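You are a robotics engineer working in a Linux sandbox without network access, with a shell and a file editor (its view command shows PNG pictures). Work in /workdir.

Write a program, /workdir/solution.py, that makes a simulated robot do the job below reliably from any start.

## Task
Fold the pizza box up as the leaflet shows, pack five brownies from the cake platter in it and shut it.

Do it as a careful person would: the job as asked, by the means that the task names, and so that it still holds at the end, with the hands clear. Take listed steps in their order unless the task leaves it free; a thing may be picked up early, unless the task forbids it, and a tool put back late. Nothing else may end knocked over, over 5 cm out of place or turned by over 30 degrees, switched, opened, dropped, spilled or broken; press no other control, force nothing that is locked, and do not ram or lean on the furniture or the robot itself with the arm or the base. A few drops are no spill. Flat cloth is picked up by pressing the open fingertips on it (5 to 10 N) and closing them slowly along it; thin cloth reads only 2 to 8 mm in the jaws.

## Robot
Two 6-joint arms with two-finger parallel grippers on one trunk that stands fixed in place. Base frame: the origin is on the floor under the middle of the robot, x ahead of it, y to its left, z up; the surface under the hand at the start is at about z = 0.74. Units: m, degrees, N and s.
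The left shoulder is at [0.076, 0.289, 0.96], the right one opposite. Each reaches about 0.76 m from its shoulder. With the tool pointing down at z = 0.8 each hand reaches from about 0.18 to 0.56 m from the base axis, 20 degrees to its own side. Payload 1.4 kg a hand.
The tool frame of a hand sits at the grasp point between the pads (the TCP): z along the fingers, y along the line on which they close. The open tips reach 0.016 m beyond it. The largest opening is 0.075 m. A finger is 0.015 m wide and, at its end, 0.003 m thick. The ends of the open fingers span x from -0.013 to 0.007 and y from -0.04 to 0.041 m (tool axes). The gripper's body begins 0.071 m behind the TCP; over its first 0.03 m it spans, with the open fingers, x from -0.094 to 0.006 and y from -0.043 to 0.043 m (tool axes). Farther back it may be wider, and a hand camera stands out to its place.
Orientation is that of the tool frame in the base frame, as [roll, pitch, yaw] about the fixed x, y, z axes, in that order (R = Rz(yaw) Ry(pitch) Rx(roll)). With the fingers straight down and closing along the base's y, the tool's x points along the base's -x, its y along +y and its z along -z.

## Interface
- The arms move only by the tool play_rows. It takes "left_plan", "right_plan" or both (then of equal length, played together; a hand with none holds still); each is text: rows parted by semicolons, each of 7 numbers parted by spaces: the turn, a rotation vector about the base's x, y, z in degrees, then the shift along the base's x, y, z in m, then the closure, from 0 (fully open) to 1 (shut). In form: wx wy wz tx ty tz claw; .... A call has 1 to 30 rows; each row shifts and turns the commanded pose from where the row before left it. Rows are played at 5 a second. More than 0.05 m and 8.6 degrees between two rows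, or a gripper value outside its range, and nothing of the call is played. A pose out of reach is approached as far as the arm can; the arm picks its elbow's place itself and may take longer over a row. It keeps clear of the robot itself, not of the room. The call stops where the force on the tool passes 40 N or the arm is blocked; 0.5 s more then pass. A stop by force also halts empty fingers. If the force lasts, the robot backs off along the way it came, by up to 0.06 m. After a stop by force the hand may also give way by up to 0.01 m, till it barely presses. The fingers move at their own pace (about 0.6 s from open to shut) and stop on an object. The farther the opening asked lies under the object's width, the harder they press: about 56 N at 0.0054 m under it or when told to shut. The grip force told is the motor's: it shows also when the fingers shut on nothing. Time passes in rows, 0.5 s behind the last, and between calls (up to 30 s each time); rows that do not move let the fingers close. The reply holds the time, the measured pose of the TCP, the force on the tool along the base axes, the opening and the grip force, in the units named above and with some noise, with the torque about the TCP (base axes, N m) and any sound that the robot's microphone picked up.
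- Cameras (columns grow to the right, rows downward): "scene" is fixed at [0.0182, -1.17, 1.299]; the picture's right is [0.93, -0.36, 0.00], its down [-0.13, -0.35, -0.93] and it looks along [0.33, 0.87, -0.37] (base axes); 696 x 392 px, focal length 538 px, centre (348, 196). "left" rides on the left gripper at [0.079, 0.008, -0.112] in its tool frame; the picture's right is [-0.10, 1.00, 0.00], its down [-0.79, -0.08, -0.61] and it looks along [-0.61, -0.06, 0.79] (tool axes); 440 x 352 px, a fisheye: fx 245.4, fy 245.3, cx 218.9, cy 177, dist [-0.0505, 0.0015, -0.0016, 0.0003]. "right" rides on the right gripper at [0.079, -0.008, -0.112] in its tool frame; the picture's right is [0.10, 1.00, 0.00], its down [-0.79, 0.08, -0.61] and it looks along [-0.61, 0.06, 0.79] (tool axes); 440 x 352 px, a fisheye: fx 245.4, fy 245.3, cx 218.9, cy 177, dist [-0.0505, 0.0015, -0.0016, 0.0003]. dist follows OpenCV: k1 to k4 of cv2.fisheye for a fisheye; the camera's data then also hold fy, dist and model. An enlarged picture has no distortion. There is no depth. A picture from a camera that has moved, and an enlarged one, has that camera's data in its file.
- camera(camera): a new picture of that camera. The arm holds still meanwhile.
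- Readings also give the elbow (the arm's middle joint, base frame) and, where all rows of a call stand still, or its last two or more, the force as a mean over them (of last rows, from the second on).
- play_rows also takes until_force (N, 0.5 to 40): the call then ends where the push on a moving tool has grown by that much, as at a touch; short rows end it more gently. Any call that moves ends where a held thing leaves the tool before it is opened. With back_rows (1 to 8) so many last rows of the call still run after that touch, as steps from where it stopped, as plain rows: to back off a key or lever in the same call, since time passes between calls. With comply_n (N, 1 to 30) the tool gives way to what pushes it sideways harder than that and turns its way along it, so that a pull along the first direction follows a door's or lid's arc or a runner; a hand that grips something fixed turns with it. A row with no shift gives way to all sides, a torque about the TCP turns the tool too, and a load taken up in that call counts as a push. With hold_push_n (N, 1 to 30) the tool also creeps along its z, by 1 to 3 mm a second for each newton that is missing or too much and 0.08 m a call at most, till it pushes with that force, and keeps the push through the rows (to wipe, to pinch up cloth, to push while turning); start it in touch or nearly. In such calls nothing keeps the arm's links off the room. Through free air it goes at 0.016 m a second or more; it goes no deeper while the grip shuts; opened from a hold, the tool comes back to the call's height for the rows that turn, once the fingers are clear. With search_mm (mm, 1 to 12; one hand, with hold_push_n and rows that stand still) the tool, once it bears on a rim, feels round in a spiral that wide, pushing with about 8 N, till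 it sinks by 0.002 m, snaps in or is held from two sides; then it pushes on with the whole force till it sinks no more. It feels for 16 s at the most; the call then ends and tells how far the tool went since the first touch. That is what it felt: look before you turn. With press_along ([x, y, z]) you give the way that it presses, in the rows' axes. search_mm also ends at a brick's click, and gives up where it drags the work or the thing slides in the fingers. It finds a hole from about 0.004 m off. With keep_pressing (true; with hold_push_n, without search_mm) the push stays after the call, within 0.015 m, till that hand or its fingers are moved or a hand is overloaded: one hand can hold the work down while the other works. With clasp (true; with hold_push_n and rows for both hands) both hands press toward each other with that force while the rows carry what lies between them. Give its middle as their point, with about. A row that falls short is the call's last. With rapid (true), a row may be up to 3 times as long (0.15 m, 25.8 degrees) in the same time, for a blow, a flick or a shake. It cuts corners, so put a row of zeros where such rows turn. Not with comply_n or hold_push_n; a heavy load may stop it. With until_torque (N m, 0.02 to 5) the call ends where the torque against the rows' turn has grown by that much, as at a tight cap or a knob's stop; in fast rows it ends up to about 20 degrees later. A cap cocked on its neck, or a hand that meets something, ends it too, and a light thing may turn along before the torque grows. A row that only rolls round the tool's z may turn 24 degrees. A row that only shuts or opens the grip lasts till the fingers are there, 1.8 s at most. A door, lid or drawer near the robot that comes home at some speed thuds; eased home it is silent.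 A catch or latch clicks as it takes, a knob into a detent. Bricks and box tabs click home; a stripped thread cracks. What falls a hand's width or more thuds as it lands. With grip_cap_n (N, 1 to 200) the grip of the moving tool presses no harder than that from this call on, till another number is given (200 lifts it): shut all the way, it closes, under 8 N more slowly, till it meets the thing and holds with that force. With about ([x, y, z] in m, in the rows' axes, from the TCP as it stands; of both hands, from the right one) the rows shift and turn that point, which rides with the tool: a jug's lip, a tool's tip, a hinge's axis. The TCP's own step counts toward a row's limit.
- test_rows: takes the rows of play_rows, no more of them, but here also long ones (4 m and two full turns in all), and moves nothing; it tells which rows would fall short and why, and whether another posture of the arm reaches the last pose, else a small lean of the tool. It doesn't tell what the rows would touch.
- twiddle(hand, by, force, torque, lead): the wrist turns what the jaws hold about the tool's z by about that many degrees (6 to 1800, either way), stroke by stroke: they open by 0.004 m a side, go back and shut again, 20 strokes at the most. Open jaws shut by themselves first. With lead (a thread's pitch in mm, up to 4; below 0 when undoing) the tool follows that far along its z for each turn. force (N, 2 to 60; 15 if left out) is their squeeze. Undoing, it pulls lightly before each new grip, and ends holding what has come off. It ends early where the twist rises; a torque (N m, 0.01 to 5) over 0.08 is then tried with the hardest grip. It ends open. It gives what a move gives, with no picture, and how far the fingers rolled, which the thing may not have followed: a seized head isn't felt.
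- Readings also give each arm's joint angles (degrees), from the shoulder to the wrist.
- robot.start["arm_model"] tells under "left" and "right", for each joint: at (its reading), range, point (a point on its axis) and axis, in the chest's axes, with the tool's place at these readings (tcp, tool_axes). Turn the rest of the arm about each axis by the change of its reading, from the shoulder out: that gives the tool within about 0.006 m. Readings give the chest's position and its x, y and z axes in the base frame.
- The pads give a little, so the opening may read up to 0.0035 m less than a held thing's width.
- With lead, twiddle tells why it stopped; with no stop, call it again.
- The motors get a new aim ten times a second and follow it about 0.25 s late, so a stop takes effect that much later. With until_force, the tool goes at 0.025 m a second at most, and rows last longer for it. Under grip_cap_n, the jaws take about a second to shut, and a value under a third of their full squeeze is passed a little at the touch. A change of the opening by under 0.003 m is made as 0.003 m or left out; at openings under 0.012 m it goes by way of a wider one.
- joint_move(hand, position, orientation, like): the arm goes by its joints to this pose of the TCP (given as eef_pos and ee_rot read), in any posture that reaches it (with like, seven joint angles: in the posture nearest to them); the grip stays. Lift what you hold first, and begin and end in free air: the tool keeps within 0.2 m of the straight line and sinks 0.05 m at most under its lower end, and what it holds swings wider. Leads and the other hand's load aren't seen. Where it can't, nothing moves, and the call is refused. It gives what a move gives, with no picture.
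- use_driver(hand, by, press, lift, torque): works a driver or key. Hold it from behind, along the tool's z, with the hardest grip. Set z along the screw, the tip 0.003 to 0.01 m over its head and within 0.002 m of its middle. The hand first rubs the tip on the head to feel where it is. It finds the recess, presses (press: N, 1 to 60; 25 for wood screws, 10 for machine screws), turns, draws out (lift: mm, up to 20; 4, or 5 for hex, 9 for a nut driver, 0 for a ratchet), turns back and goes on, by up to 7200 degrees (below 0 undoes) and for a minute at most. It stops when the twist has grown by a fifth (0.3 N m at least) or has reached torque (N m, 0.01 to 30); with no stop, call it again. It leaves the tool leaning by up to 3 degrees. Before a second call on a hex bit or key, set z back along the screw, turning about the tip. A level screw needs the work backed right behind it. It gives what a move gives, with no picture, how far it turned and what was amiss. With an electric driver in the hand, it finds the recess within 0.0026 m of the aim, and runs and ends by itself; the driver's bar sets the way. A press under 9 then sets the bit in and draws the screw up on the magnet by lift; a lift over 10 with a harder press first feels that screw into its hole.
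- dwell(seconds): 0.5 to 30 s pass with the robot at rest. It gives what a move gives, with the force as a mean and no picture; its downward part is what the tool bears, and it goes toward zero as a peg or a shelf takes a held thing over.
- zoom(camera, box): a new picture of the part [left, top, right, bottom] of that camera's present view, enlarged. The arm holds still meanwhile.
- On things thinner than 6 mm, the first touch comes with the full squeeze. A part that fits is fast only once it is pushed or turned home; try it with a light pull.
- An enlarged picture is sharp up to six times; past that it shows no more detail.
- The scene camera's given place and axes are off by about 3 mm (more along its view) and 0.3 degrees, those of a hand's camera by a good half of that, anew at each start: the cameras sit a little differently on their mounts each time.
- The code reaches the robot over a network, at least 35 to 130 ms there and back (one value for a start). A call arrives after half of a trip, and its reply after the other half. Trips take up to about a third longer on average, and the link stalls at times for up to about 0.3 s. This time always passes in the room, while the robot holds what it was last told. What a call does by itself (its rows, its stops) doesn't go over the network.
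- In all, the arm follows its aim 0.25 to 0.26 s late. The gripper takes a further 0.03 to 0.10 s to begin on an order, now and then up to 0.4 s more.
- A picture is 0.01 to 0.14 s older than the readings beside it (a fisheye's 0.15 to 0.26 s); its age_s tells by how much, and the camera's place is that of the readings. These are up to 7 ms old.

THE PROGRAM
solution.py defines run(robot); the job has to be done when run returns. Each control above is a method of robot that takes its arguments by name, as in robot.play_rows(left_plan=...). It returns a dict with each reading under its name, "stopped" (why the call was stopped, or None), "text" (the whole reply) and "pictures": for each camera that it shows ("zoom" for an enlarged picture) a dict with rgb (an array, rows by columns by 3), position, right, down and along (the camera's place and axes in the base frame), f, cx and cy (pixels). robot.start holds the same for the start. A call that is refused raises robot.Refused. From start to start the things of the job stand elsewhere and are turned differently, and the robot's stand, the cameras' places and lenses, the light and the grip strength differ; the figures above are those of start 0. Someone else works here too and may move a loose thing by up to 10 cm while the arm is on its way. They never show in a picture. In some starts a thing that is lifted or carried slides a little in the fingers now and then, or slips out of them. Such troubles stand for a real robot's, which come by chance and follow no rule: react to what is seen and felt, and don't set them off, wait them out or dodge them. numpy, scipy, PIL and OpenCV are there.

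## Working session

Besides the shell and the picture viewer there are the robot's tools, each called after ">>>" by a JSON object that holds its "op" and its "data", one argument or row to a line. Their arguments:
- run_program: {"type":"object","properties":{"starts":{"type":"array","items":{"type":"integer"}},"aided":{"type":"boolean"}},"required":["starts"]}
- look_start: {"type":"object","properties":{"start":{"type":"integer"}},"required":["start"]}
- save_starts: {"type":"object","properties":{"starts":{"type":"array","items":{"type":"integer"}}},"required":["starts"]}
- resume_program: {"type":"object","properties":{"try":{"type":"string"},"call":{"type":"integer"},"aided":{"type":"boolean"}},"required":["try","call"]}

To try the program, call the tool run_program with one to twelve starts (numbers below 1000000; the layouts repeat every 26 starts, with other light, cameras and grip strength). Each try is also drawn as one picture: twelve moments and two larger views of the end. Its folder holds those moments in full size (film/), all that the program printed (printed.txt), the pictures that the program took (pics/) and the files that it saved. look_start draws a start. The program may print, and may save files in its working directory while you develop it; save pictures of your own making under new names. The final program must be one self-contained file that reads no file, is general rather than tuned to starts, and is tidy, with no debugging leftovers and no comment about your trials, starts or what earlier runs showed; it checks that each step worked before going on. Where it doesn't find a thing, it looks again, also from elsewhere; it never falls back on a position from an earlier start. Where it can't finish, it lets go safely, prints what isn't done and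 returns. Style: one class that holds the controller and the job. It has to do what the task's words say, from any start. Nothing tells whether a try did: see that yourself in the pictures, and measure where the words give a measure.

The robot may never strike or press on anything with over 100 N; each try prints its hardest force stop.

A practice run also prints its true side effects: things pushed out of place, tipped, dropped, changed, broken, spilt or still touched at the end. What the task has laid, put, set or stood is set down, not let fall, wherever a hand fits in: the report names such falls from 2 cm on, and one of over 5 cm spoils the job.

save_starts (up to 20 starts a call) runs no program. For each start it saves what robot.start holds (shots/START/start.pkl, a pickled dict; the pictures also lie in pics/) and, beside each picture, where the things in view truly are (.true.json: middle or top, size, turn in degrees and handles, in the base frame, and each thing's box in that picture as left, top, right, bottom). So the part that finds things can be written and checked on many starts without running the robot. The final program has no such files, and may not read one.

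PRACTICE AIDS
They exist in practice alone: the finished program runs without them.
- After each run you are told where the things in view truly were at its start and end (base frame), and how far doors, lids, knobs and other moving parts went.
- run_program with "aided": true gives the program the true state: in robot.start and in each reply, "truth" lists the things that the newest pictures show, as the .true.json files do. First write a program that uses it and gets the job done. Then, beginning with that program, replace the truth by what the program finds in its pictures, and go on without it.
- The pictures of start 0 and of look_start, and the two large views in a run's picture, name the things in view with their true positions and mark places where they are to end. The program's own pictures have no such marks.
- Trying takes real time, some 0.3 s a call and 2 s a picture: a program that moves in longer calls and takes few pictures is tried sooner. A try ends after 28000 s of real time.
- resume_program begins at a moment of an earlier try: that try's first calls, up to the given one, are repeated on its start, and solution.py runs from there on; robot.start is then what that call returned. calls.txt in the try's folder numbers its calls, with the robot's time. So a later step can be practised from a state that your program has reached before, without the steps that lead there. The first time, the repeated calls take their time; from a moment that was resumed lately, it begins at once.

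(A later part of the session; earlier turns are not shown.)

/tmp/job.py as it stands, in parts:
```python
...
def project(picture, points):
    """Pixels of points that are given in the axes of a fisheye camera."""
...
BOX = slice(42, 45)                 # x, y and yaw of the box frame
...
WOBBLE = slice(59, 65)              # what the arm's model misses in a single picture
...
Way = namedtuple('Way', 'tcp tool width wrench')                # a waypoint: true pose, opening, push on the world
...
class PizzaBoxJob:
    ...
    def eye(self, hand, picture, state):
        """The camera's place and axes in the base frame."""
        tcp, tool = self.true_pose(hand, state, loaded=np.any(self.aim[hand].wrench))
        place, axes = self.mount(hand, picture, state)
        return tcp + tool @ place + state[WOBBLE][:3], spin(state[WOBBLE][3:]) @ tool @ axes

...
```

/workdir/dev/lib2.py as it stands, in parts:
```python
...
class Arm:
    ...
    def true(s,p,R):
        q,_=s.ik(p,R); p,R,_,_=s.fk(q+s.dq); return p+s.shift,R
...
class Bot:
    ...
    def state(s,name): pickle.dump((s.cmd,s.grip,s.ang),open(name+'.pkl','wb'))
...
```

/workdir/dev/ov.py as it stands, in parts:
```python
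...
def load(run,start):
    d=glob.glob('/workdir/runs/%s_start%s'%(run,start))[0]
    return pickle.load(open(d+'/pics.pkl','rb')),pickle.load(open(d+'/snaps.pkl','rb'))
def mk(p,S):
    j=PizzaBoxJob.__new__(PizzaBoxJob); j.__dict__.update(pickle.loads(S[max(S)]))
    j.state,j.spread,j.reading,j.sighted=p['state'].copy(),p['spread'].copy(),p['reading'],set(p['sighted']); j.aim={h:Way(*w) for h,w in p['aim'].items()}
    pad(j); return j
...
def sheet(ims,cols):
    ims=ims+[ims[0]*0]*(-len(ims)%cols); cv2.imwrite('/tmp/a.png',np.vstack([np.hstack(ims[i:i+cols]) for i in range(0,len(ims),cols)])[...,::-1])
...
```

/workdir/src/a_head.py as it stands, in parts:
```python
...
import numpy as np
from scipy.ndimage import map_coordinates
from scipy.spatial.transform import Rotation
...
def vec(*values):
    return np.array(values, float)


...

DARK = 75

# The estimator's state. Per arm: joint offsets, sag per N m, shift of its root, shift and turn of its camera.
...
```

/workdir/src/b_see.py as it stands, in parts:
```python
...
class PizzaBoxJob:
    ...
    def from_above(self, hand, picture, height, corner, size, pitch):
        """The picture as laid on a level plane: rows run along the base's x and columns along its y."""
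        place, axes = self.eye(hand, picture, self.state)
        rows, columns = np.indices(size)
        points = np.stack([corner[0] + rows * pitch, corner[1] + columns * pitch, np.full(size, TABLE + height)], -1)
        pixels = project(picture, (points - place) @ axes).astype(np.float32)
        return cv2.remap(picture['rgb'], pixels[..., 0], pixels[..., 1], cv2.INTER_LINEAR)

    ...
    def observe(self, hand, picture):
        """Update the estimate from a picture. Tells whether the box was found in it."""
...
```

```bash
cd /workdir; cat src/f_wall.py src/g_lid.py src/i_shut.py; cat dev/wrap.py dev/mk.sh dev/lg.sh dev/fake.py dev/ov.py
```

```text
    # ------------------------------------------------------------ the front wall

    def wall_way(self, finger, y, z, lean, width, push=0, lift=0, squeeze=0, beyond=0):
        """The tip of the outer (1) or inner (-1) finger is at y, z across the front wall. Lengths are in mm."""
        return self.way(vec(-16, y, z) / 1000, turn(X, -lean) @ attitude(), (width - squeeze) / 1000,
                        TIP + vec(0, finger * width / 2, beyond) / 1000, vec(0, -push, lift))

    def hook_phases(self):
        """Waypoints to get under the inner wall, to grip it, to bend its own crease against the table, and to let go."""
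        outer, crease = partial(self.wall_way, 1), partial(self.wall_way, 0, beyond=25)
        return [[outer(220, 60, 42, 40), outer(218, 10, 42, 40)],
                [outer(216, 2, 42, 40), outer(216, 2, 42, 40, 0, -2), outer(215, 2, 42, 40, 0, -2), outer(212, 2, 42, 40, 1, -1),
                 outer(198, 4, 42, 40, 2.5), outer(191, 28, 42, 40, 2, 0.5), outer(179, 49, 42, 30, 1.5, 1),
                 outer(170, 38, 42, 15, 1.5, 1), outer(169, 37, 42, 3, 1.5, 1, 3)],
                [crease(159, 5, 35, 0, 0, -4), crease(159, 4, 20, 0, 0, -11), crease(159, 4, -30, 0, 0, -11)],
                [crease(157, 15, -28, 0), crease(147, 38, -28, 0, 1, 1), crease(132, 50, -28, 0, 1.5, 1), crease(150, 33, 0, 0)],
                [crease(150, 35, 0, 30), crease(150, 90, 0, 30)]]

    def roll_phases(self):
        """Waypoints to raise the front wall, to bring the inner wall down over the ears, to squeeze it home and to let go."""
        outer, inner = partial(self.wall_way, 1), partial(self.wall_way, -1)
        return [[outer(175, 70, 48, 75), outer(158, 10, 48, 75)],
                [outer(141, 12, 48, 75, 1, 1), outer(134, 27, 48, 75, 2.5, 2.8), outer(121, 37, 48, 75, 4, 2),
                 outer(106, 41, 48, 75, 5, 0.5)],
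                [inner(69, 81, 48, 54, 5, 0), inner(64, 62, 34, 49, 3.8, -1.9), inner(68, 42, 20, 40, 3.8, -3)],
                [inner(76, 27, 6, 28, 4, -2), inner(85, 19, 0, 18, 4, -1)],
                [inner(93, 18, 0, 10, 4, -2, 10)],
                [inner(85, 18, 0, 27), inner(85, 100, 0, 27)]]

    def lift_inner_wall(self):
        choice = self.arrange([Choice(0, 'left', partial(self.pinch_phases, 'inner wall', -0.022, attitude()))])
        self.pinch('left', choice.phases())

    def roll_front_wall(self):
        self.arrange([Choice(0, 'left', partial(self.wall_phases))], list(product((0, -0.03), (-0.05, -0.07, -0.085))), 18, 'front wall')
        above, under, twist, rise, away = self.hook_phases()
        if self.settle({'left': above}, 0.002):
            self.move({'left': under[:7]}, step=0.012)
            self.move({'left': under[7:]}, step=0.012, still=2)
            for part in twist[:2], twist[2:], rise[:3], rise[3:]:
                self.move({'left': part}, step=0.012)
        self.settle({'left': away}, 0.03)
        self.mark('hooked')
        if self.robot.ang['inner wall'] < 25:
            return
        self.roll()

    def roll(self):
        above, rise, over, down, home, away = self.roll_phases()
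        if self.settle({'left': above}, 0.003):
            for part in (rise, *([w] for w in over + down)):
                self.move({'left': part}, step=0.008, still=1)
            self.move({'left': home}, still=4, grip_cap_n=200)
        self.settle({'left': away}, 0.03)

    def wall_phases(self):
        return self.hook_phases() + self.roll_phases()

    # ------------------------------------------------------------ the back wall and the lid

    # For a panel as the blank lies flat: a point of its crease, the jaws astride of it, the corner of the jaws
    # that is nearest to the crease, and how far from the crease that corner grips.
    ASTRIDE = {
        'far back ear': (vec(0.146, -0.098, 0), turn(Y, 90) @ attitude(90), vec(-0.027, 0, -0.012), 0),
        'near back ear': (vec(-0.146, -0.098, 0), turn(Y, -90) @ attitude(90), vec(-0.027, 0, -0.012), 0),
        'far wing': (vec(0.092, -0.308, 0), turn(Z, 24) @ attitude(roll=90), vec(0.007, 0, 0.016), 0.025),
        'near wing': (vec(-0.092, -0.308, 0), turn(Z, -24) @ turn(Y, 180) @ attitude(roll=90), vec(0.007, 0, 0.016), 0.025),
        'flap': (vec(0, -0.3457, 0), turn(Z, -25) @ attitude(roll=90), vec(0.002, 0, 0.016), 0.014),
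    }

    def posed(self, name, angles):
        """Rotation and shift that take a panel from the flat blank into the box frame, with some hinges at these angles."""
        folds = self.state[FOLDS].copy()
        folds[[HINGES.index(hinge) for hinge in angles]] = np.radians(list(angles.values()))
        return (part[NAMES.index(name)] for part in fold_blank(folds))

    def jaw_way(self, hinge, raised, twist, width, off=0.0, up=0.0, bent=None, pull=0):
        """The jaws are astride of a panel of the lid, which is twisted so far; off and up take them away from it."""
        crease, tool, lead, reach = self.ASTRIDE[hinge]
        rotation, shift = self.posed('lid', {'back wall': raised, 'lid': self.angle('lid') if bent is None else bent})
        swing = turn(np.cross(PANELS[hinge].outward, Z), twist)
        return self.way(rotation @ (crease + reach * swing @ PANELS[hinge].outward + up * Z) + shift, rotation @ swing @ tool,
                        width, lead + off * Z, -pull * rotation[:, 1], lead)

    def vee_way(self, hinge, raised, slant, width, gap=0.0, off=0.0, depth=0.03):
        """One finger is behind a panel's parent, gap away from it, and the other beyond the standing panel."""
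        (crease, tool, lead, _), panel = self.ASTRIDE[hinge], PANELS[hinge]
        rotation, shift = self.posed(panel.parent, {'back wall': raised})
        return self.way(rotation @ (crease - depth * panel.outward - (CARD / 2 + gap) * Z) + shift,
                        rotation @ turn(np.cross(panel.outward, Z), -slant) @ tool, width,
                        lead + vec(0, -np.sign(tool[2, 1]) * max(width, 0.006) / 2, off))

    def wall_grip(self, height=17, width=0.0, press=0):
        """The left hand's jaws are astride of the front wall, their tips so many mm up; it may hold the box down."""
        return self.way(vec(-16, 98, height) / 1000, attitude(), width, force=-press * Z, at=TIP - 0.06 * Y * (press > 5))

    def twist_phases(self, hinge, raised, bend):
        """Waypoints to grip a panel of the raised lid, to twist it over and back to where it rests, and to let go."""
        rest, settled = self.angle('back wall'), 0.6 * bend - 6
        first = 28 * (hinge == 'near wing')
        return [[self.jaw_way(hinge, rest, first, OPEN, 0.085, 0.04), self.jaw_way(hinge, rest, first, OPEN, 0.08)],
                [self.jaw_way(hinge, rest, first, 0.065)], [self.jaw_way(hinge, rest, first, 0)],
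                [self.jaw_way(hinge, rest + (raised - rest) * min(2 * share, 1), first + share * (bend - first), 0)
                 for share in np.linspace(0, 1, 11)],
                [self.jaw_way(hinge, raised + share * (rest - raised), bend + share * (settled - bend), 0) for share in (0.25, 0.5, 0.75, 1)],
                [self.jaw_way(hinge, rest, settled, 0.025, off) for off in (0, 0.04, 0.08)]]

    def squeeze_phases(self, hinge, raised):
        """Waypoints to come astride of a standing panel and its parent, to squeeze them flat and to let go."""
        rest, vee = self.angle('back wall'), partial(self.vee_way, hinge)
        slant, gap, depth = (55, 0.006, 0.03) if 'ear' in hinge else (0, 0.018, 0.056)
        return [[vee(rest, slant, OPEN, gap, off) for off in (0.078, 0.062)], [vee(rest, slant, OPEN, gap)],
                [vee((rest + raised) / 2, (slant + 48) / 2, OPEN), vee(raised, 48, OPEN)],
                [vee(raised, *step, depth=depth) for step in ((46, 0.062), (38, 0.052), (22, 0.038))]
                + [vee(raised, *step, depth=(depth + 0.03) / 2) for step in ((8, 0.022), (0, 0.008))],
                [vee(raised, 0, 0, depth=(depth + 0.03) / 2)],
                [vee(raised, 0, 0.03), vee(raised, 0, OPEN), vee((rest + raised) / 2, 0, OPEN), vee(rest, 0, OPEN, gap),
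                 vee(rest, 0, OPEN, gap, 0.07)]]

    def take_box(self):
        """Grip the front wall with the left hand."""
        self.glide('left', self.wall_grip(100, 0.045))
        self.look('left')
        self.settle({'left': [self.wall_grip(65, 0.045)]}, 0.003)
        self.move({'left': [self.wall_grip(17, 0.045)]}, step=0.02)
        self.move({'left': [self.wall_grip()]}, still=2)

    def present(self, x, y, yaw, tilt):
        """Take the box that the left hand grips to a place, and stand it there, tipped on its front edge."""
        self.bracing.pop('left', None)
        self.state[TILT] = np.radians(max(tilt, 7))
        ways = [lifted(self.wall_grip(), 0.008)]
        self.state[BOX] = x, y, np.radians(yaw)
        self.settle({'left': ways + [lifted(self.wall_grip(), 0.008)]}, 0.004, step=0.025)
        self.reset(TILT, np.radians(tilt), np.radians(2 * (tilt > 0)))
        self.move({'left': [self.wall_grip(), self.wall_grip(press=3 if tilt else 14)]}, step=0.012)
        self.bracing['left'] = Brace(NONE, np.eye(3), 12)
        self.disturb(0.006, 2)

    def raise_lid(self):
        """Grip the flap of the tipped box, and raise the back wall with it while the box comes down."""
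        near, close, around, pinch = (self.jaw_way('flap', -4, 10, width, off, bent=-3)
                                      for width, off in ((OPEN, 0.08), (OPEN, 0.05), (OPEN, 0), (0, 0)))
        self.glide('right', near, 0.03)
        self.settle({'right': [close, around]}, 0.005)
        self.move({'right': [pinch]}, still=2)
        plans, tilt = {hand: [] for hand in HANDS}, self.state[TILT]
        for share in np.linspace(1, 0, 6):
            self.reset(TILT, tilt * share, 0)
            plans['left'].append(self.wall_grip(press=3))
            plans['right'].append(self.jaw_way('flap', 36 - 40 * share, 10 * share, 0, bent=-3 * share, pull=2 - 2 * share))
        plans['left'].append(self.wall_grip(press=14))
        self.move(plans, step=0.015)
        self.move({'right': [self.jaw_way('flap', raised, twist, 0, bent=bent, pull=2)
                             for raised, bent, twist in ((50, 4, 0), (63, 6, -4), (76, 8, -8), (90, 12, -12))]}, step=0.02, still=2)
        self.move({'right': [self.jaw_way('flap', raised, 0, 0, bent=bent) for raised, bent in ((76, 6), (60, 3), (45, 0), (32, 0))]}, step=0.025)
        self.settle({'right': [self.jaw_way('flap', 32, 0, OPEN, off, bent=0) for off in (0, 0.06)]}, 0.03)
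        self.disturb(0.006, 2)
        self.expect('lid', -1, 2)
        self.expect('flap', 0, 3)
        self.expect('back wall', 26, 8)

    def peer(self, way):
        self.settle({'right': self.over_the_box('right', way) if self.angle('back wall') < 10 else [way]}, 0.01, step=0.05)
        self.observe('right', self.snap('right'))

    def twist(self, hinge, raised, bend):
        self.peer(self.twist_phases(hinge, raised, bend)[0][0])
        near, around, grip, twist, back, away = self.twist_phases(hinge, raised, bend)
        self.settle({'right': near[1:] + around}, 0.004)
        self.move({'right': grip}, still=2)
        self.move({'right': twist}, step=0.02, still=2)
        self.move({'right': back + away}, step=0.02)
        self.expect(hinge, 0.6 * bend - 12, 6)
        self.expect('back wall', self.angle('back wall'), 5)

    def squeeze(self, hinge, raised):
        self.peer(self.squeeze_phases(hinge, raised)[0][0])
        near, around, slant, close, flat, away = self.squeeze_phases(hinge, raised)
        self.settle({'right': near[1:] + around}, 0.004)
        self.move({'right': slant + close}, step=0.014)
        self.move({'right': flat}, still=3)
        self.settle({'right': away}, 0.03, step=0.025)
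        self.expect(hinge, 94, 6)

    # ------------------------------------------------------------ shutting the lid

    def lid_way(self, raised, bent, along, lean, off=0.0, push=0.0):
        """The shut fingers touch the lid's outer face, so far along it from its hinge."""
        rotation, shift = self.posed('lid', {'back wall': raised, 'lid': bent})
        spot = vec(-0.01, -0.1525 - along, -CARD / 2 - 0.002 - off)
        return self.way(rotation @ spot + shift, attitude(roll=lean), 0, force=push * rotation[:, 2])

    def shut_phases(self):
        rest = self.angle('back wall')
        return [[self.lid_way(rest, 0, along, 72, 0.022) for along in (0.235, 0.165)],
                [self.lid_way(*step, push=1) for step in ((rest + 8, 0, 0.165, 72), (45, 0, 0.16, 72), (62, 3, 0.14, 70),
                                                          (80, 8, 0.11, 65), (90, 15, 0.09, 58))],
                [self.lid_way(*step, push=2.5) for step in ((93, 28, 0.085, 50), (93, 42, 0.085, 42), (93, 55, 0.088, 33))],
                [self.lid_way(*step, push=3.5) for step in ((90, 66, 0.092, 28), (88, 76, 0.096, 25))],
                [self.lid_way(88, 90, 0.1, 22, push=push) for push in (4, 9)]]

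    def shut(self):
        under, rise, wings, low, home = self.shut_phases()
        self.settle({'left': [self.wall_way(0, 118, 70, 35, 0), self.wall_way(0, 111, 27, 35, 0)]}, 0.003)
        self.move({'left': [self.wall_way(0, 106, 27, 35, 0)]}, step=0.01)
        self.settle({'right': under}, 0.005)
        for part in rise, wings[:2], wings[2:], low[:1], low[1:], home[:1], home[1:]:
            self.move({'right': part}, step=0.014, still=1)
        self.settle({'left': [self.wall_way(0, 135, 50, 35, 0), self.wall_way(0, 230, 150, 20, 0)]}, 0.03)
        self.move({'right': [self.lid_way(90, 90, along, 10, push=push) for along, push in ((0.11, 3), (0.17, 3), (0.17, 14))]}, step=0.014, still=3)
        self.mark('pressed')
        self.settle({'right': [self.lid_way(90, 90, 0.17, 10, off) for off in (0.004, 0.03, 0.12)]}, 0.03, step=0.012)


# ---------------------------------------------------------------- DEV
import os, sys, pickle, glob, traceback
np.set_printoptions(precision=1, suppress=True, linewidth=220)
START = int(re.findall(r'start(\d+)', os.getcwd())[-1]) if 'start' in os.getcwd() else -1
def short(n): return {'front wall':'FW','wall top':'WT','inner wall':'IW','back wall':'BW','lid':'L','flap':'FL'}.get(n) or n[0]+''.join(w[0] for w in n.split()[1:]).upper()
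def own(n): return n[10:].replace('left', 'far').replace('right', 'near').replace('lid wing', 'wing').replace('lid flap', 'flap')
def pad(j):
    n = TILT + 1 - len(j.state); j.state = np.pad(j.state, (0, n)); j.spread = np.pad(j.spread, (0, n))
class Spy:
    def __init__(s, robot):
        s.r, s.start, s.n, s.Refused = robot, robot.start, 0, robot.Refused
        s.ang, s.seen, s.box, s.br, s.t, s.tilt = {}, {}, None, [], 0, 0; s.take(robot.start)
    def take(s, r):
        s.t = r.get('time_s', s.t); T = r.get('truth') or []
        s.seen = {own(t['name']): t['now'] for t in T if 'now' in t}; s.ang.update(s.seen)
        for t in T:
            if t['name'] == 'pizza box': s.box = vec(*t['centre'][:2], (t['yaw'] + 360) % 360 - 180); s.tilt = t['tilt']
        b = [t for t in T if t['name'] == 'brownie']
        if b: s.br = b
    def __getattr__(s, name):
        def f(**k):
            r = getattr(s.r, name)(**k); s.n += 1; s.take(r); s.last = r; return r
        return f
class Dev(PizzaBoxJob):
    SAVE = None
    def __init__(s, robot, resume=None):
        s.out = open('log.txt', 'w', buffering=1); s.snaps = {}; s.pics = []; s.told = {}
        super().__init__(Spy(robot))
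        if resume:
            S = pickle.load(open(glob.glob('/workdir/runs/%s_start%d' % (resume, START))[0] + '/snaps.pkl', 'rb'))
            t = min(S, key=lambda t: abs(t - robot.start['time_s'])); d = pickle.loads(S[t]); s.robot.n = d.pop('n'); s.robot.ang = {**d.pop('ang'), **s.robot.ang}
            d['aim'] = {h: Way(*w) for h, w in d['aim'].items()}; d['bracing'] = {h: Brace(*w) for h, w in d.get('bracing', {}).items()}; s.__dict__.update(d); pad(s); s.snaps[t] = S[t]; s.say('resumed at call', s.robot.n, 't', t, robot.start['time_s'])
    def say(s, *a): print(*a, file=s.out)
    def keep(s):
        d = {k: v for k, v in s.__dict__.items() if k not in ('robot', 'out', 'snaps', 'pics', 'told', 'hold', 'out_dir')}
        d['aim'] = {h: tuple(w) for h, w in s.aim.items()}; d['bracing'] = {h: tuple(w) for h, w in s.bracing.items()}
        d['reading'] = {k: v for k, v in s.reading.items() if k != 'pictures'}
        s.snaps[s.robot.t] = pickle.dumps({**d, 'n': s.robot.n, 'ang': dict(s.robot.ang)})
    def where(s):
        fr = [f for f in traceback.extract_stack() if f.name not in ('move', 'where', 'observe', 'head', 'settle', 'glide', 'look', 'push', '<module>', 'run', 'main')]
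        return '%s:%d' % (fr[-1].name[:9], fr[-1].lineno)
    def head(s):
        R = s.robot; ch = {n: v for n, v in R.seen.items() if abs(v - s.told.get(n, 0)) >= 1}; s.told.update(ch)
        b = '' if R.box is None else ' B%.0f,%.0f,%.1f%s' % (R.box[0] * 1e3, R.box[1] * 1e3, R.box[2], ' tilt%s' % R.tilt if R.tilt else '')
        if b == s.told.get('b'): b = ''
        else: s.told['b'] = b
        return '#%d t%.0f %s%s %s' % (R.n, R.t, s.where(), b, ' '.join('%s=%.0f' % (short(n), v) for n, v in ch.items()))
    def move(s, plans, *a, **k):
        ok = super().move(plans, *a, **k); o = ''
        for h in plans:
            p, T = s.in_box(h, TIP + (s.FINGER(h) if hasattr(s, 'FINGER') else 0)); F = np.array(s.reading[h + '_contact_force']) @ s.box_frame()[1]
            o += ' |%s %.0f,%.0f,%.0f w%.1f g%.0f F%.0f,%.0f,%.0f' % (h[0], *p * 1e3, s.width(h) * 1e3, s.reading[h + '_gripper_force'], *F)
        x = [l for l in s.reading['text'].split('\n') if 'out of reach' in l or 'ound' in l[:8] or 'hear' in l or 'lick' in l]
        s.say(s.head() + o, (s.reading['stopped'] or '')[-110:], *[l[-150:] for l in x]); s.keep()
        return ok
    def rebase(s, *a, **k):
        super().rebase(*a, **k)
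        if len(s.aim) == 2: s.keep()
    def observe(s, hand, picture):
        s.pics.append(dict(n=s.robot.n, hand=hand, pic=picture, state=s.state.copy(), spread=s.spread.copy(), reading={k: v for k, v in s.reading.items() if k not in ('pictures', 'truth')}, aim=dict(s.aim), sighted=set(s.sighted), ang=dict(s.robot.ang), box=s.robot.box))
        ok = super().observe(hand, picture); R = s.robot; e = s.state[BOX]
        A = ' '.join('%s~%.0f(%.0f)±%.0f' % (short(n), s.angle(n), R.ang.get(n, 0), s.doubt(n)) for n in HINGES if max(abs(s.angle(n)), abs(R.ang.get(n, 0))) > 1.5)
        s.say(s.head(), 'SEE', hand[0], 'ok' if ok else 'FAIL', '%.2f %d %s' % (s.match[0], s.match[1], 'anew' * s.match[2]), 'est %.0f,%.0f,%.1f' % (e[0] * 1e3, e[1] * 1e3, np.degrees(e[2])), A); s.keep()
        return ok
    def plan(s, choices, places, *a):
        import time; t = time.process_time(); m, i, c, b = r = super().plan(choices, places, *a); A = getattr(c.phases, 'args', ())[:4]
        eul = lambda T: Rotation.from_matrix(T @ np.diag([-1., 1, -1])).as_euler('zxy', degrees=True).round()
        s.say('PLAN m%.0f place%s %s' % (m, (places[i] * [1e3, 1e3, 57.3]).round() if i else '-', c.hand[0]), *[eul(x) if np.ndim(x) == 2 else x for x in A], *((b.spot[:2] * 1e3, eul(b.tool)) if b else ()), 'cpu%.1f' % (time.process_time() - t)); return r
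    def slide_box(s, place):
        s.say('SLIDE to %.0f,%.0f,%.0f' % (place[0] * 1e3, place[1] * 1e3, np.degrees(place[2]))); return super().slide_box(place)
    def survey(s):
        br = s.robot.br; super().survey(); br = br or s.robot.br
        if not hasattr(s, 'platter_edge'): s.platter_edge = np.mean([t['centre'][0] for t in br]) - 0.036 + s.state[BOX][0] - s.robot.box[0]
    def mark(s, tag):
        R = s.robot; m = 'MARK %s #%d t%.0f ' % (tag, R.n, R.t) + ' '.join('%s=%.0f' % (short(n), v) for n, v in R.ang.items() if abs(v) > 1.5); s.say(m); print(m); s.keep()
def main(robot, steps, resume=None, cls=None):
    j = (cls or Dev)(robot, resume)
    try: steps(j)
    except GiveUp as e: print('GIVEUP', e); j.say('GIVEUP', e)
    except Exception: print(traceback.format_exc()[-700:]); j.say(traceback.format_exc())
    j.mark('end'); pickle.dump(j.snaps, open('snaps.pkl', 'wb')); pickle.dump([{**p, 'aim': {h: tuple(w) for h, w in p['aim'].items()}} for p in j.pics], open('pics.pkl', 'wb'))
#!/bin/bash
cd /workdir; cat src/[a-y]_*.py dev/wrap.py $1 > solution.py; cp solution.py /tmp/job.py; python3 -m py_compile solution.py && rm -rf __pycache__
#!/bin/bash
# lg.sh RUN START FROM TO [regex]: compact log
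awk -v a=$3 -v b=$4 '/^#[0-9]+ /{n=substr($1,2)+0} n>=a&&n<=b' /workdir/runs/$1_start$2/log.txt | grep -E "${5:-.}" | sed -E 's/ g[0-9]{2} / /g; s/ g0 / /g; s/ w0.0//g; s/ w7[45]\.[0-9]//g; s/(left|right) hand out of reach.*(would meet the|joint) ([a-z0-9]+).*short by ([0-9.]+) m.*/OOR \3 \4/; s/ t[0-9]+ / /; s/:[0-9]+//; s/ cpu.*//; s/[a-zA-Z]+~-?[01]\(-?[012]\)±[0-9]+ ?//g; s/ +/ /g' | cut -c1-${W:-150}
# offline dry run: kinematics only, pictures are skipped.  fake.py START [RUN CALL]
import sys,os,pickle,glob,json,time,numpy as np
os.makedirs('/tmp/dry',exist_ok=True); os.chdir('/tmp/dry'); sys.path.insert(0,'/tmp')
import job as J
from scipy.spatial.transform import Rotation as R
class Fake:
    Refused=RuntimeError
    def __init__(s,n,run=None,call=None):
        s.start=pickle.load(open('/workdir/shots/%d/start.pkl'%(n%26),'rb')); s.t=0; J.START=n
        s.start['truth']=json.load(open(glob.glob('/workdir/shots/%d/**/*scene*.true.json'%(n%26),recursive=True)[0]))['things']
        if run:
            S=pickle.load(open('/workdir/runs/%s_start%d/snaps.pkl'%(run,n),'rb'))
            s.t,d=min(((t,pickle.loads(v)) for t,v in S.items()),key=lambda p:abs(p[1]['n']-int(call)))
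            s.start.update(d['reading']); s.start['time_s']=s.t; s.start['truth']=[]
        s.r=dict(s.start)
    def play_rows(s,left_plan=None,right_plan=None,rapid=False,**k):
        r=dict(s.r); r['text']=''; r['stopped']=None
        for h,p in(('left',left_plan),('right',right_plan)):
            if not p: continue
            rows=np.array([[float(v) for v in x.split()] for x in p.split(';')]); assert len(rows)<=30
            P=np.array(r[h+'_eef_pos']); M=R.from_euler('xyz',r[h+'_ee_rot'],degrees=True)
            for x in rows:
                assert np.linalg.norm(x[:3])<=8.6*(3 if rapid else 1) and np.linalg.norm(x[3:6])<=0.05*(3 if rapid else 1)
                P=P+x[3:6]; M=R.from_rotvec(np.radians(x[:3]))*M
            r[h+'_eef_pos']=P; r[h+'_ee_rot']=M.as_euler('xyz',degrees=True); r[h+'_grip_width']=0.075*(1-rows[-1,6]); n=len(rows)
        s.t+=n*0.2+0.6; r['time_s']=s.t; r.pop('truth',None); s.r=r; return r
    def camera(s,camera): return {'pictures':{camera:s.start['pictures'][camera]}}
    def zoom(s,camera,box): return {'pictures':{'zoom':s.start['pictures'][camera]}}
    def dwell(s,seconds): return s.r
def obs(s,hand,picture):
    s.match=(1,0,False)
    for h in J.HINGES:
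        if s.doubt(h)>8: s.expect(h,25 if h=="wall top" else 95 if h=="flap" else 90,2)
    return True
J.PizzaBoxJob.observe=obs; J.PizzaBoxJob.learn_fingertips=lambda *a:None
J.FRICTION_LAG[:]=0
_sw=J.PizzaBoxJob.sweep
J.PizzaBoxJob.sweep=lambda s,*a:(_sw(s,*a),146)[1]
if __name__=='__main__':
    t=time.process_time(); J.run(Fake(int(sys.argv[1]),*sys.argv[2:])); print('cpu',time.process_time()-t)
# ov.py RUN START CALL[,CALL..] [cols] [scale]: re-run observe on the logged pictures and draw the outline -> /tmp/a.png
import sys,pickle,glob; sys.path.insert(0,'/tmp')
from job import *
def load(run,start):
    d=glob.glob('/workdir/runs/%s_start%s'%(run,start))[0]
    return pickle.load(open(d+'/pics.pkl','rb')),pickle.load(open(d+'/snaps.pkl','rb'))
def mk(p,S):
    j=PizzaBoxJob.__new__(PizzaBoxJob); j.__dict__.update(pickle.loads(S[max(S)]))
    j.state,j.spread,j.reading,j.sighted=p['state'].copy(),p['spread'].copy(),p['reading'],set(p['sighted']); j.aim={h:Way(*w) for h,w in p['aim'].items()}
    pad(j); return j
def draw(j,p,k=1.5,text=''):
    im=cv2.resize(p['pic']['rgb'],None,fx=k,fy=k); place,axes=j.eye_in_box(p['hand'],p['pic'],j.state)
    _,pt,_,_,bare=outline_from(fold_blank(j.state[FOLDS]),place)
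    for q,b in zip(project(p['pic'],(pt-place)@axes),bare): cv2.circle(im,tuple(np.round((q+.5)*k).astype(int).tolist()),1,(255,0,0) if b else (0,0,255),-1)
    cv2.putText(im,text,(4,14),0,0.5,(0,255,0),1); return im
def sheet(ims,cols):
    ims=ims+[ims[0]*0]*(-len(ims)%cols); cv2.imwrite('/tmp/a.png',np.vstack([np.hstack(ims[i:i+cols]) for i in range(0,len(ims),cols)])[...,::-1])
if __name__=='__main__':
    P,S=load(*sys.argv[1:3]); ims=[]
    for n in map(int,sys.argv[3].split(',')):
        p=min(P,key=lambda p:abs(p['n']-n)); j=mk(p,S); ok=j.observe(p['hand'],p['pic']); ims.append(draw(j,p,float(sys.argv[5]) if len(sys.argv)>5 else 1.2,'%d %s'%(p['n'],ok)))
    sheet(ims,int(sys.argv[4]) if len(sys.argv)>4 else 3)
```

```bash
cd /workdir; ls runs/*/pics.pkl | sed 's/runs\///; s/\/pics.pkl//' | tr '\n' ' '; echo; cat > /tmp/v1.py <<'E'
import sys; sys.path.insert(0,'/workdir/dev'); sys.path.insert(0,'/tmp')
from ov import *
ims=[]
for run,st in (('036',1),('036',4)):
    P,S=load(run,st)
    for p in P[:6]:
        ims.append(p['pic']['rgb'].copy())
sheet(ims,3)
E
python3 /tmp/v1.py; python3 - <<'E'
import json,glob
d=json.load(open(glob.glob('/workdir/shots/1/**/*left*.true.json',recursive=True)[0]))
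for t in d['things']:
    if 'box' not in t['name'] or t['name']=='pizza box': print(t)
E
```

```text
029_start0 029_start1 029_start13 029_start15 029_start20 029_start22 029_start24 029_start25 029_start3 029_start4 029_start6 029_start9 030_start1 030_start13 030_start20 030_start4 030_start6 031_start4 032_start1 033_start1 034_start1 035_start1 035_start13 035_start20 035_start4 035_start6 036_start1 036_start13 036_start20 036_start4 036_start6 037_start1 038_start1 039_start1 040_start1 041_start1 042_start1 043_start1 044_start1 045_start1 046_start1 047_start1 048_start1 049_start1 050_start1 051_start1 052_start1 
{'name': 'pizza box', 'centre': [0.325, -0.022, 0.741], 'size': [0.193, 0.203, 0.003], 'yaw': 175.0, 'tilt': 0, 'foot_top_z': [0.74, 0.743], 'box': [10, 7, 166, 151]}
{'name': 'brownie', 'centre': [0.565, 0.005, 0.757], 'size': [0.048, 0.048, 0.02], 'yaw': -91.0, 'tilt': 0, 'foot_top_z': [0.747, 0.767]}
{'name': 'brownie', 'centre': [0.564, 0.083, 0.757], 'size': [0.048, 0.048, 0.02], 'yaw': -92.0, 'tilt': 0, 'foot_top_z': [0.747, 0.767], 'box': [162, 193, 192, 221]}
{'name': 'brownie', 'centre': [0.566, -0.072, 0.757], 'size': [0.048, 0.048, 0.02], 'yaw': -88.0, 'tilt': 0, 'foot_top_z': [0.747, 0.767], 'box': [88, 199, 111, 219]}
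{'name': 'brownie', 'centre': [0.566, 0.16, 0.757], 'size': [0.048, 0.048, 0.02], 'yaw': -87.0, 'tilt': 0, 'foot_top_z': [0.747, 0.767], 'box': [204, 191, 236, 220]}
{'name': 'brownie', 'centre': [0.565, -0.15, 0.757], 'size': [0.048, 0.048, 0.02], 'yaw': -87.0, 'tilt': 0, 'foot_top_z': [0.747, 0.767], 'box': [60, 199, 90, 226]}
```

View /tmp/a.png

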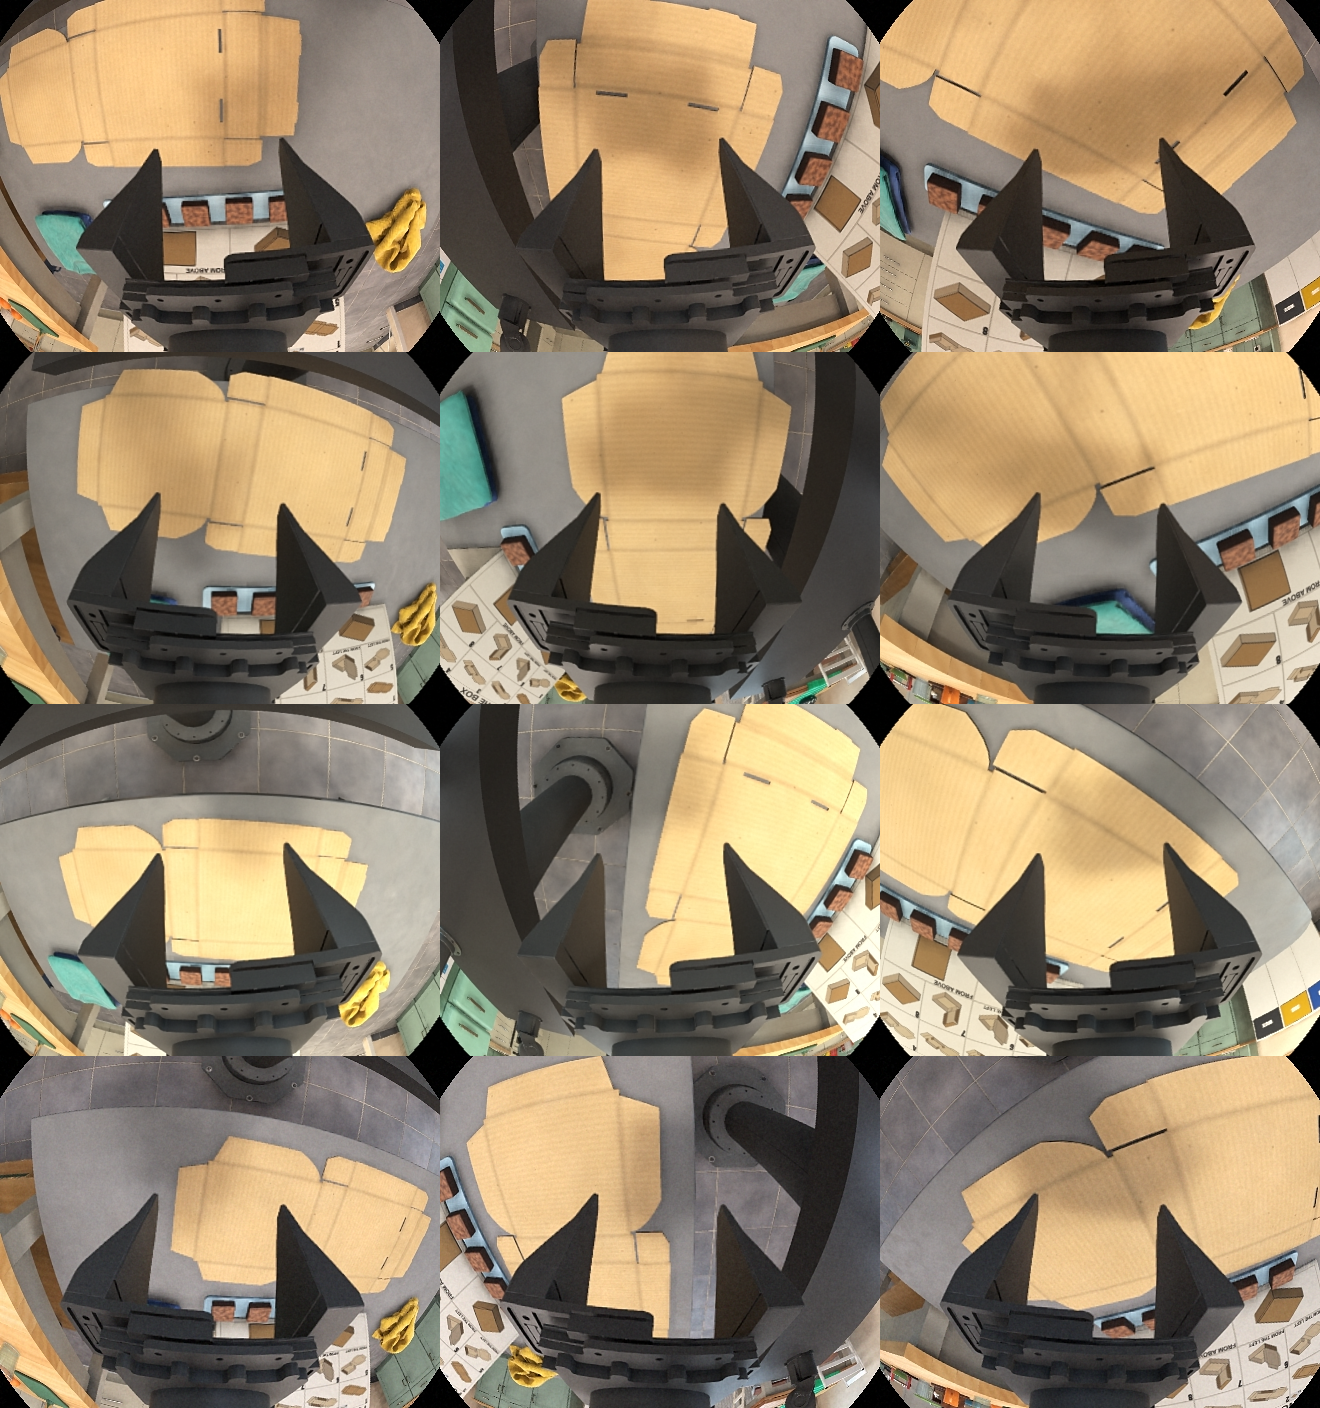

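```bash
cd /workdir; cat > /tmp/v2.py <<'E'
import sys,json; sys.path.insert(0,'/workdir/dev'); sys.path.insert(0,'/tmp')
from ov import *
def truth(n):
    out={}
    for f in glob.glob('/workdir/shots/%d/**/*.true.json'%(n%26),recursive=True):
        for t in json.load(open(f))['things']:
            if t['name']=='brownie': out[round(t['centre'][1],2)]=t['centre']
    return np.array(list(out.values()))
rows=[]
for d in sorted(glob.glob('/workdir/runs/029_*')):
    st=int(d.split('start')[1]); P,S=load('029',st); T=truth(st)
    cols={'b':[], 'c':[], 'p':[]}
    for p in P[:6]:
        j=mk(P[6] if len(P)>6 else P[-1],S); j.reading=p['reading']; j.aim={h:Way(*w) for h,w in p['aim'].items()}; j.state[WOBBLE]=0
        off=j.state[BOX][:2]-P[6 if len(P)>6 else -1]['box'][:2]
        place,axes=j.eye(p['hand'],p['pic'],j.state)
        rgb=cv2.GaussianBlur(p['pic']['rgb'].astype(np.float32),(0,0),1)
        for key,pts in (('b',T+[*off,0.01]),('p',T+[off[0]-0.03,off[1]+0.038,-0.01]),('c',np.array([[*j.state[BOX][:2],0.743]]))):
            px=project(p['pic'],(pts-place)@axes)
            for q in px:
                if 5<q[0]<435 and 5<q[1]<340:
                    c=rgb[int(q[1]),int(q[0])]
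                    if c.max()>80: cols[key].append(c)
    f=lambda c:((c[:,1]-c[:,2])/(c[:,0]-c[:,2]+1e-3),(c[:,0]-c[:,2])/(c[:,0]+c[:,2]+8))
    o='%d off%s '%(st,(off*1000).round())
    for key in 'bcp':
        c=np.array(cols[key]); h,w=f(c); o+=' %s n%d rgb%s hue%.2f-%.2f w%.2f..%.2f'%(key,len(c),np.median(c,0).round(),*np.percentile(h,[20,80]),*np.percentile(w,[20,80]))
    print(o)
E
python3 /tmp/v2.py
```

```text
0 off[-6. 22.]  b n18 rgb[110. 103. 112.] hue0.26-1.37 w-0.08..0.17 c n5 rgb[192. 160. 121.] hue0.52-0.55 w0.19..0.23 p n18 rgb[121. 119. 121.] hue0.40-1.57 w-0.03..0.08
1 off[-6. 25.]  b n13 rgb[139. 108.  95.] hue0.13-0.37 w-0.03..0.27 c n6 rgb[225. 181. 122.] hue0.52-0.61 w0.26..0.33 p n16 rgb[93. 97. 98.] hue0.25-0.46 w-0.08..0.03
13 off[-11.  37.]  b n15 rgb[124. 117. 117.] hue0.15-0.79 w-0.02..0.09 c n4 rgb[249. 200. 146.] hue0.53-0.54 w0.24..0.26 p n18 rgb[119. 129. 136.] hue-0.18-0.68 w-0.10..0.01
15 off[ 3. -7.]  b n18 rgb[139.  98.  83.] hue0.29-0.32 w0.23..0.27 c n6 rgb[218. 185. 139.] hue0.57-0.58 w0.21..0.23 p n21 rgb[125. 141. 161.] hue0.44-0.52 w-0.15..-0.06
20 off[13. -2.]  b n23 rgb[185. 127.  98.] hue0.34-0.35 w0.24..0.32 c n6 rgb[239. 212. 158.] hue0.64-0.69 w0.18..0.22 p n19 rgb[180. 206. 218.] hue0.28-0.51 w-0.09..-0.03
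22 off[-15.   4.]  b n21 rgb[138.  94.  74.] hue0.31-0.33 w0.28..0.34 c n5 rgb[201. 158. 112.] hue0.53-0.60 w0.24..0.28 p n19 rgb[103. 103. 105.] hue0.19-0.56 w-0.03..0.10
24 off[-21.  15.]  b n21 rgb[103.  92.  97.] hue0.12-0.59 w-0.05..0.18 c n5 rgb[231. 189. 134.] hue0.56-0.61 w0.21..0.26 p n21 rgb[141. 137. 137.] hue-0.05-0.92 w-0.01..0.03
25 off[10. 67.]  b n18 rgb[141. 102.  80.] hue0.34-0.51 w0.07..0.34 c n4 rgb[137. 132. 126.] hue0.46-0.55 w0.04..0.06 p n20 rgb[127. 139. 141.] hue0.25-0.51 w-0.09..0.05
3 off[-14.  39.]  b n15 rgb[119. 107. 112.] hue0.09-0.79 w-0.04..0.06 c n5 rgb[183. 144. 102.] hue0.51-0.52 w0.26..0.28 p n16 rgb[107. 106. 110.] hue-0.44-0.95 w-0.03..0.02
4 off[-20. -25.]  b n15 rgb[142. 107.  92.] hue0.36-0.68 w0.03..0.28 c n6 rgb[250. 216. 155.] hue0.59-0.72 w0.22..0.24 p n20 rgb[149. 144. 138.] hue0.02-0.73 w0.02..0.17
6 off[ 9. 41.]  b n12 rgb[101.  93.  90.] hue0.49-0.65 w0.04..0.08 c n5 rgb[204. 166. 114.] hue0.53-0.59 w0.25..0.29 p n10 rgb[128.  88.  72.] hue0.29-0.39 w0.05..0.30
9 off[0. 1.]  b n18 rgb[108.  88.  78.] hue0.16-0.33 w0.01..0.28 c n6 rgb[196. 160. 114.] hue0.54-0.62 w0.24..0.26 p n16 rgb[105. 123. 134.] hue0.35-0.42 w-0.13..-0.07
```

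```bash
cd /workdir; python3 - <<'E'
s=open('src/a_head.py').read()
s=s.replace('''DARK = 75
''','''def find_cake(rgb):
    """Where a picture shows a brownie's top, which is redder than card."""
    red, green, blue = np.moveaxis(cv2.GaussianBlur(rgb.astype(np.float32), (0, 0), 1), -1, 0)
    return ((red - blue > 0.14 * (red + blue)) & (green - blue < 0.44 * (red - blue)) & (red > 70)).astype(np.float32)


def find_squares(mask, side):
    """Squares of this side in a mask: row, column, turn in degrees, and how well each stands out (1 at the best)."""
    half = side
    inside = np.abs(np.indices((2 * half + 1,) * 2) - half).max(0) / (side / 2)
    template = (np.clip((1 - inside) * side / 2 + 0.5, 0, 1) * 2 - (inside < 1.3)).astype(np.float32) / side ** 2
    yaws = np.arange(-42, 46, 3)
    scores = np.array([cv2.filter2D(mask, -1, cv2.warpAffine(template, cv2.getRotationMatrix2D((half, half), float(yaw), 1),
                                                             template.shape)) for yaw in yaws])
    best, found = scores.max(0), []
    while best.max() > 0.45:
        row, column = np.unravel_index(best.argmax(), best.shape)
        peak = np.maximum(best - best.max() + 0.04, 0) * (np.abs(np.indices(best.shape).T - (row, column)).max(-1).T < side / 3)
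        found.append((*center_of_mass(peak), yaws[scores[:, row, column].argmax()], best.max()))
        cv2.circle(best, (int(column), int(row)), int(0.85 * side), 0, -1)
    return np.reshape(found, (-1, 4))


DARK = 75
BROWNIE = vec(0.048, 0.048, 0.02)
PLATTER = 0.007                     # how high the brownies lie on it
''').replace('from scipy.ndimage import map_coordinates','from scipy.ndimage import center_of_mass, map_coordinates')
open('src/a_head.py','w').write(s)
s=open('src/b_see.py').read()
s+='''
    def find_brownies(self, hand, picture, height, near, reach):
        """The brownies that lie so high over the table, within reach (x, y) of a place: x, y, yaw and certainty."""
        pitch, corner = 0.002, near - reach - BROWNIE[0]
        view = self.from_above(hand, picture, height + BROWNIE[2], corner, tuple((2 * (near - corner) / pitch).astype(int)), pitch)
        return find_squares(find_cake(view), round(BROWNIE[0] / pitch)) * [pitch, pitch, 1, 1] + [*corner, 0, 0]
'''
open('src/b_see.py','w').write(s)
E
echo 'def run(robot): pass' > /tmp/e.py; dev/mk.sh /tmp/e.py
cat > /tmp/v2.py <<'E'
import sys,json,time; sys.path.insert(0,'/workdir/dev'); sys.path.insert(0,'/tmp')
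from ov import *
def truth(n):
    out={}
    for f in glob.glob('/workdir/shots/%d/**/*.true.json'%(n%26),recursive=True):
        for t in json.load(open(f))['things']:
            if t['name']=='brownie': out[round(t['centre'][1],2)]=t['centre']
    return np.array(list(out.values()))
for d in sorted(glob.glob('/workdir/runs/029_*')):
    st=int(d.split('start')[1]); P,S=load('029',st); T=truth(st)
    j=mk(P[5],S); j.observe(P[5]['hand'],P[5]['pic']); j.state[WOBBLE]=0
    off=j.state[BOX][:2]-P[5]['box'][:2]; o='%d off%s'%(st,(off*1000).round())
    for p in P[:6]:
        j.reading=p['reading']; j.aim={h:Way(*w) for h,w in p['aim'].items()}
        t=time.process_time(); F=j.find_brownies(p['hand'],p['pic'],PLATTER,vec(0.6,0),vec(0.2,0.4)); t=time.process_time()-t
        o+=' |'
        for f in F:
            e=f[:2]-off-T[:,:2]; e=e[np.linalg.norm(e,axis=1).argmin()]*1000
            o+=' %.0f,%.0f/%.0f'%(*e,f[3]*10)
    print(o,'%.2f'%t)
E
python3 /tmp/v2.py
```

```text
0 off[ 4. -5.] | -4,3/9 -3,1/8 -4,7/8 -5,-1/8 | 0,3/9 -0,4/9 -1,4/9 -1,2/8 | 2,7/9 0,4/8 -1,5/8 2,-2/6 | -6,-0/9 -6,-5/7 | -3,-5/9 -3,-4/9 | -5,-2/9 -5,-0/9 0.44
1 off[-16.   0.] | 7,-2/9 8,-4/9 10,-10/7 | 12,-2/9 14,-3/9 13,-2/9 13,-1/6 | 9,-3/9 11,-6/9 10,2/6 | -2,2/9 -2,4/8 -6,6/6 | 2,0/8 | -0,2/9 1,1/9 0.34
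13 off[ 2. -3.] | -12,-14/8 -20,-13/8 | -19,-10/7 -10,-13/7 -16,-13/7 -26,-14/5 | -15,-8/8 -16,-7/7 | | -4,-5/9 -4,-4/9 -5,-10/8 -5,-7/8 -1,-5/8 | -2,-4/8 -3,-4/8 9,5/5 0.28
15 off[ 3. -0.] | -20,-13/9 -18,-15/8 | -8,-8/9 -11,-9/9 -13,-8/8 | -22,-11/9 -10,-13/9 -17,-11/9 | -6,-5/9 -6,-2/8 | -2,-0/9 -4,-4/9 -1,-2/8 | -3,-2/9 -3,3/9 -2,-2/9 0.44
20 off[13. -2.] | -11,-7/9 -14,-5/8 -13,-7/8 -15,-0/7 | -6,-2/8 -8,-2/8 -11,-1/8 -8,2/7 | -16,-0/8 -25,2/7 | -9,-5/8 -17,-3/8 -16,-6/8 -12,-2/7 | -2,7/9 2,10/8 -9,10/5 | 9,9/9 7,8/8 3,5/6 0.28
22 off[-12.   3.] | 2,-7/9 3,-9/9 2,-9/9 | 7,-5/9 7,-5/9 | 5,-8/9 4,-9/9 2,-9/9 4,-8/9 | 3,11/9 8,12/9 12,14/9 | 14,9/9 10,7/8 | -1,9/9 -6,8/9 14,12/9 3,15/7 8,6/6 0.44
24 off[-1. -7.] | 3,-2/8 1,-1/8 -17,-4/5 | 3,0/8 4,1/8 3,0/7 10,4/6 | 1,-0/8 2,-4/8 -1,0/8 | | -2,-3/9 -1,-2/9 0,-3/8 4,-10/5 | -1,-0/9 -4,-1/9 -4,-1/9 0.27
25 off[13.  1.] | -15,6/8 -13,4/8 | -6,-3/8 -5,-4/8 -6,-3/8 6,-0/5 | -9,-1/8 -10,-1/8 | -8,6/6 | -2,-0/9 -1,-1/9 0,-1/8 | 2,-1/8 3,-3/7 3,6/6 0.44
3 off[-9.  6.] | 0,-19/8 3,-18/8 -5,-19/7 | 2,-22/8 6,-20/8 8,-19/8 11,-20/8 | 8,-16/8 12,-17/8 -0,-17/8 -5,-11/6 | -3,5/8 -8,4/8 -1,-2/7 | 2,1/8 | -2,5/8 -0,4/7 0.44
4 off[-4.  0.] | -3,-17/9 0,-22/7 | 3,-10/9 6,-10/9 2,-8/8 | 1,-15/9 -1,-13/8 3,-25/5 | -4,-3/9 -3,-0/9 | 2,4/9 3,4/9 5,3/8 1,5/6 | -1,3/9 -0,4/9 -1,8/7 0.38
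6 off[-7.  1.] | -5,13/9 -5,14/8 -9,10/8 -9,10/7 | -4,8/9 -8,4/9 -5,5/9 | -3,9/9 -11,4/9 0,16/8 -6,4/8 -9,11/6 | -2,1/9 -1,3/9 -4,1/9 | 1,-2/9 | 2,3/9 2,3/8 1,-4/6 2,-6/5 0.42
9 off[-1.  2.] | -9,-23/8 -2,-26/8 -6,-24/8 | 6,-24/9 -4,-23/9 1,-24/8 | -14,-22/9 -2,-25/8 -10,-29/7 | 0,9/9 5,11/9 -15,11/6 | 8,9/9 | -2,9/9 3,16/7 -6,1/6 0.43
```

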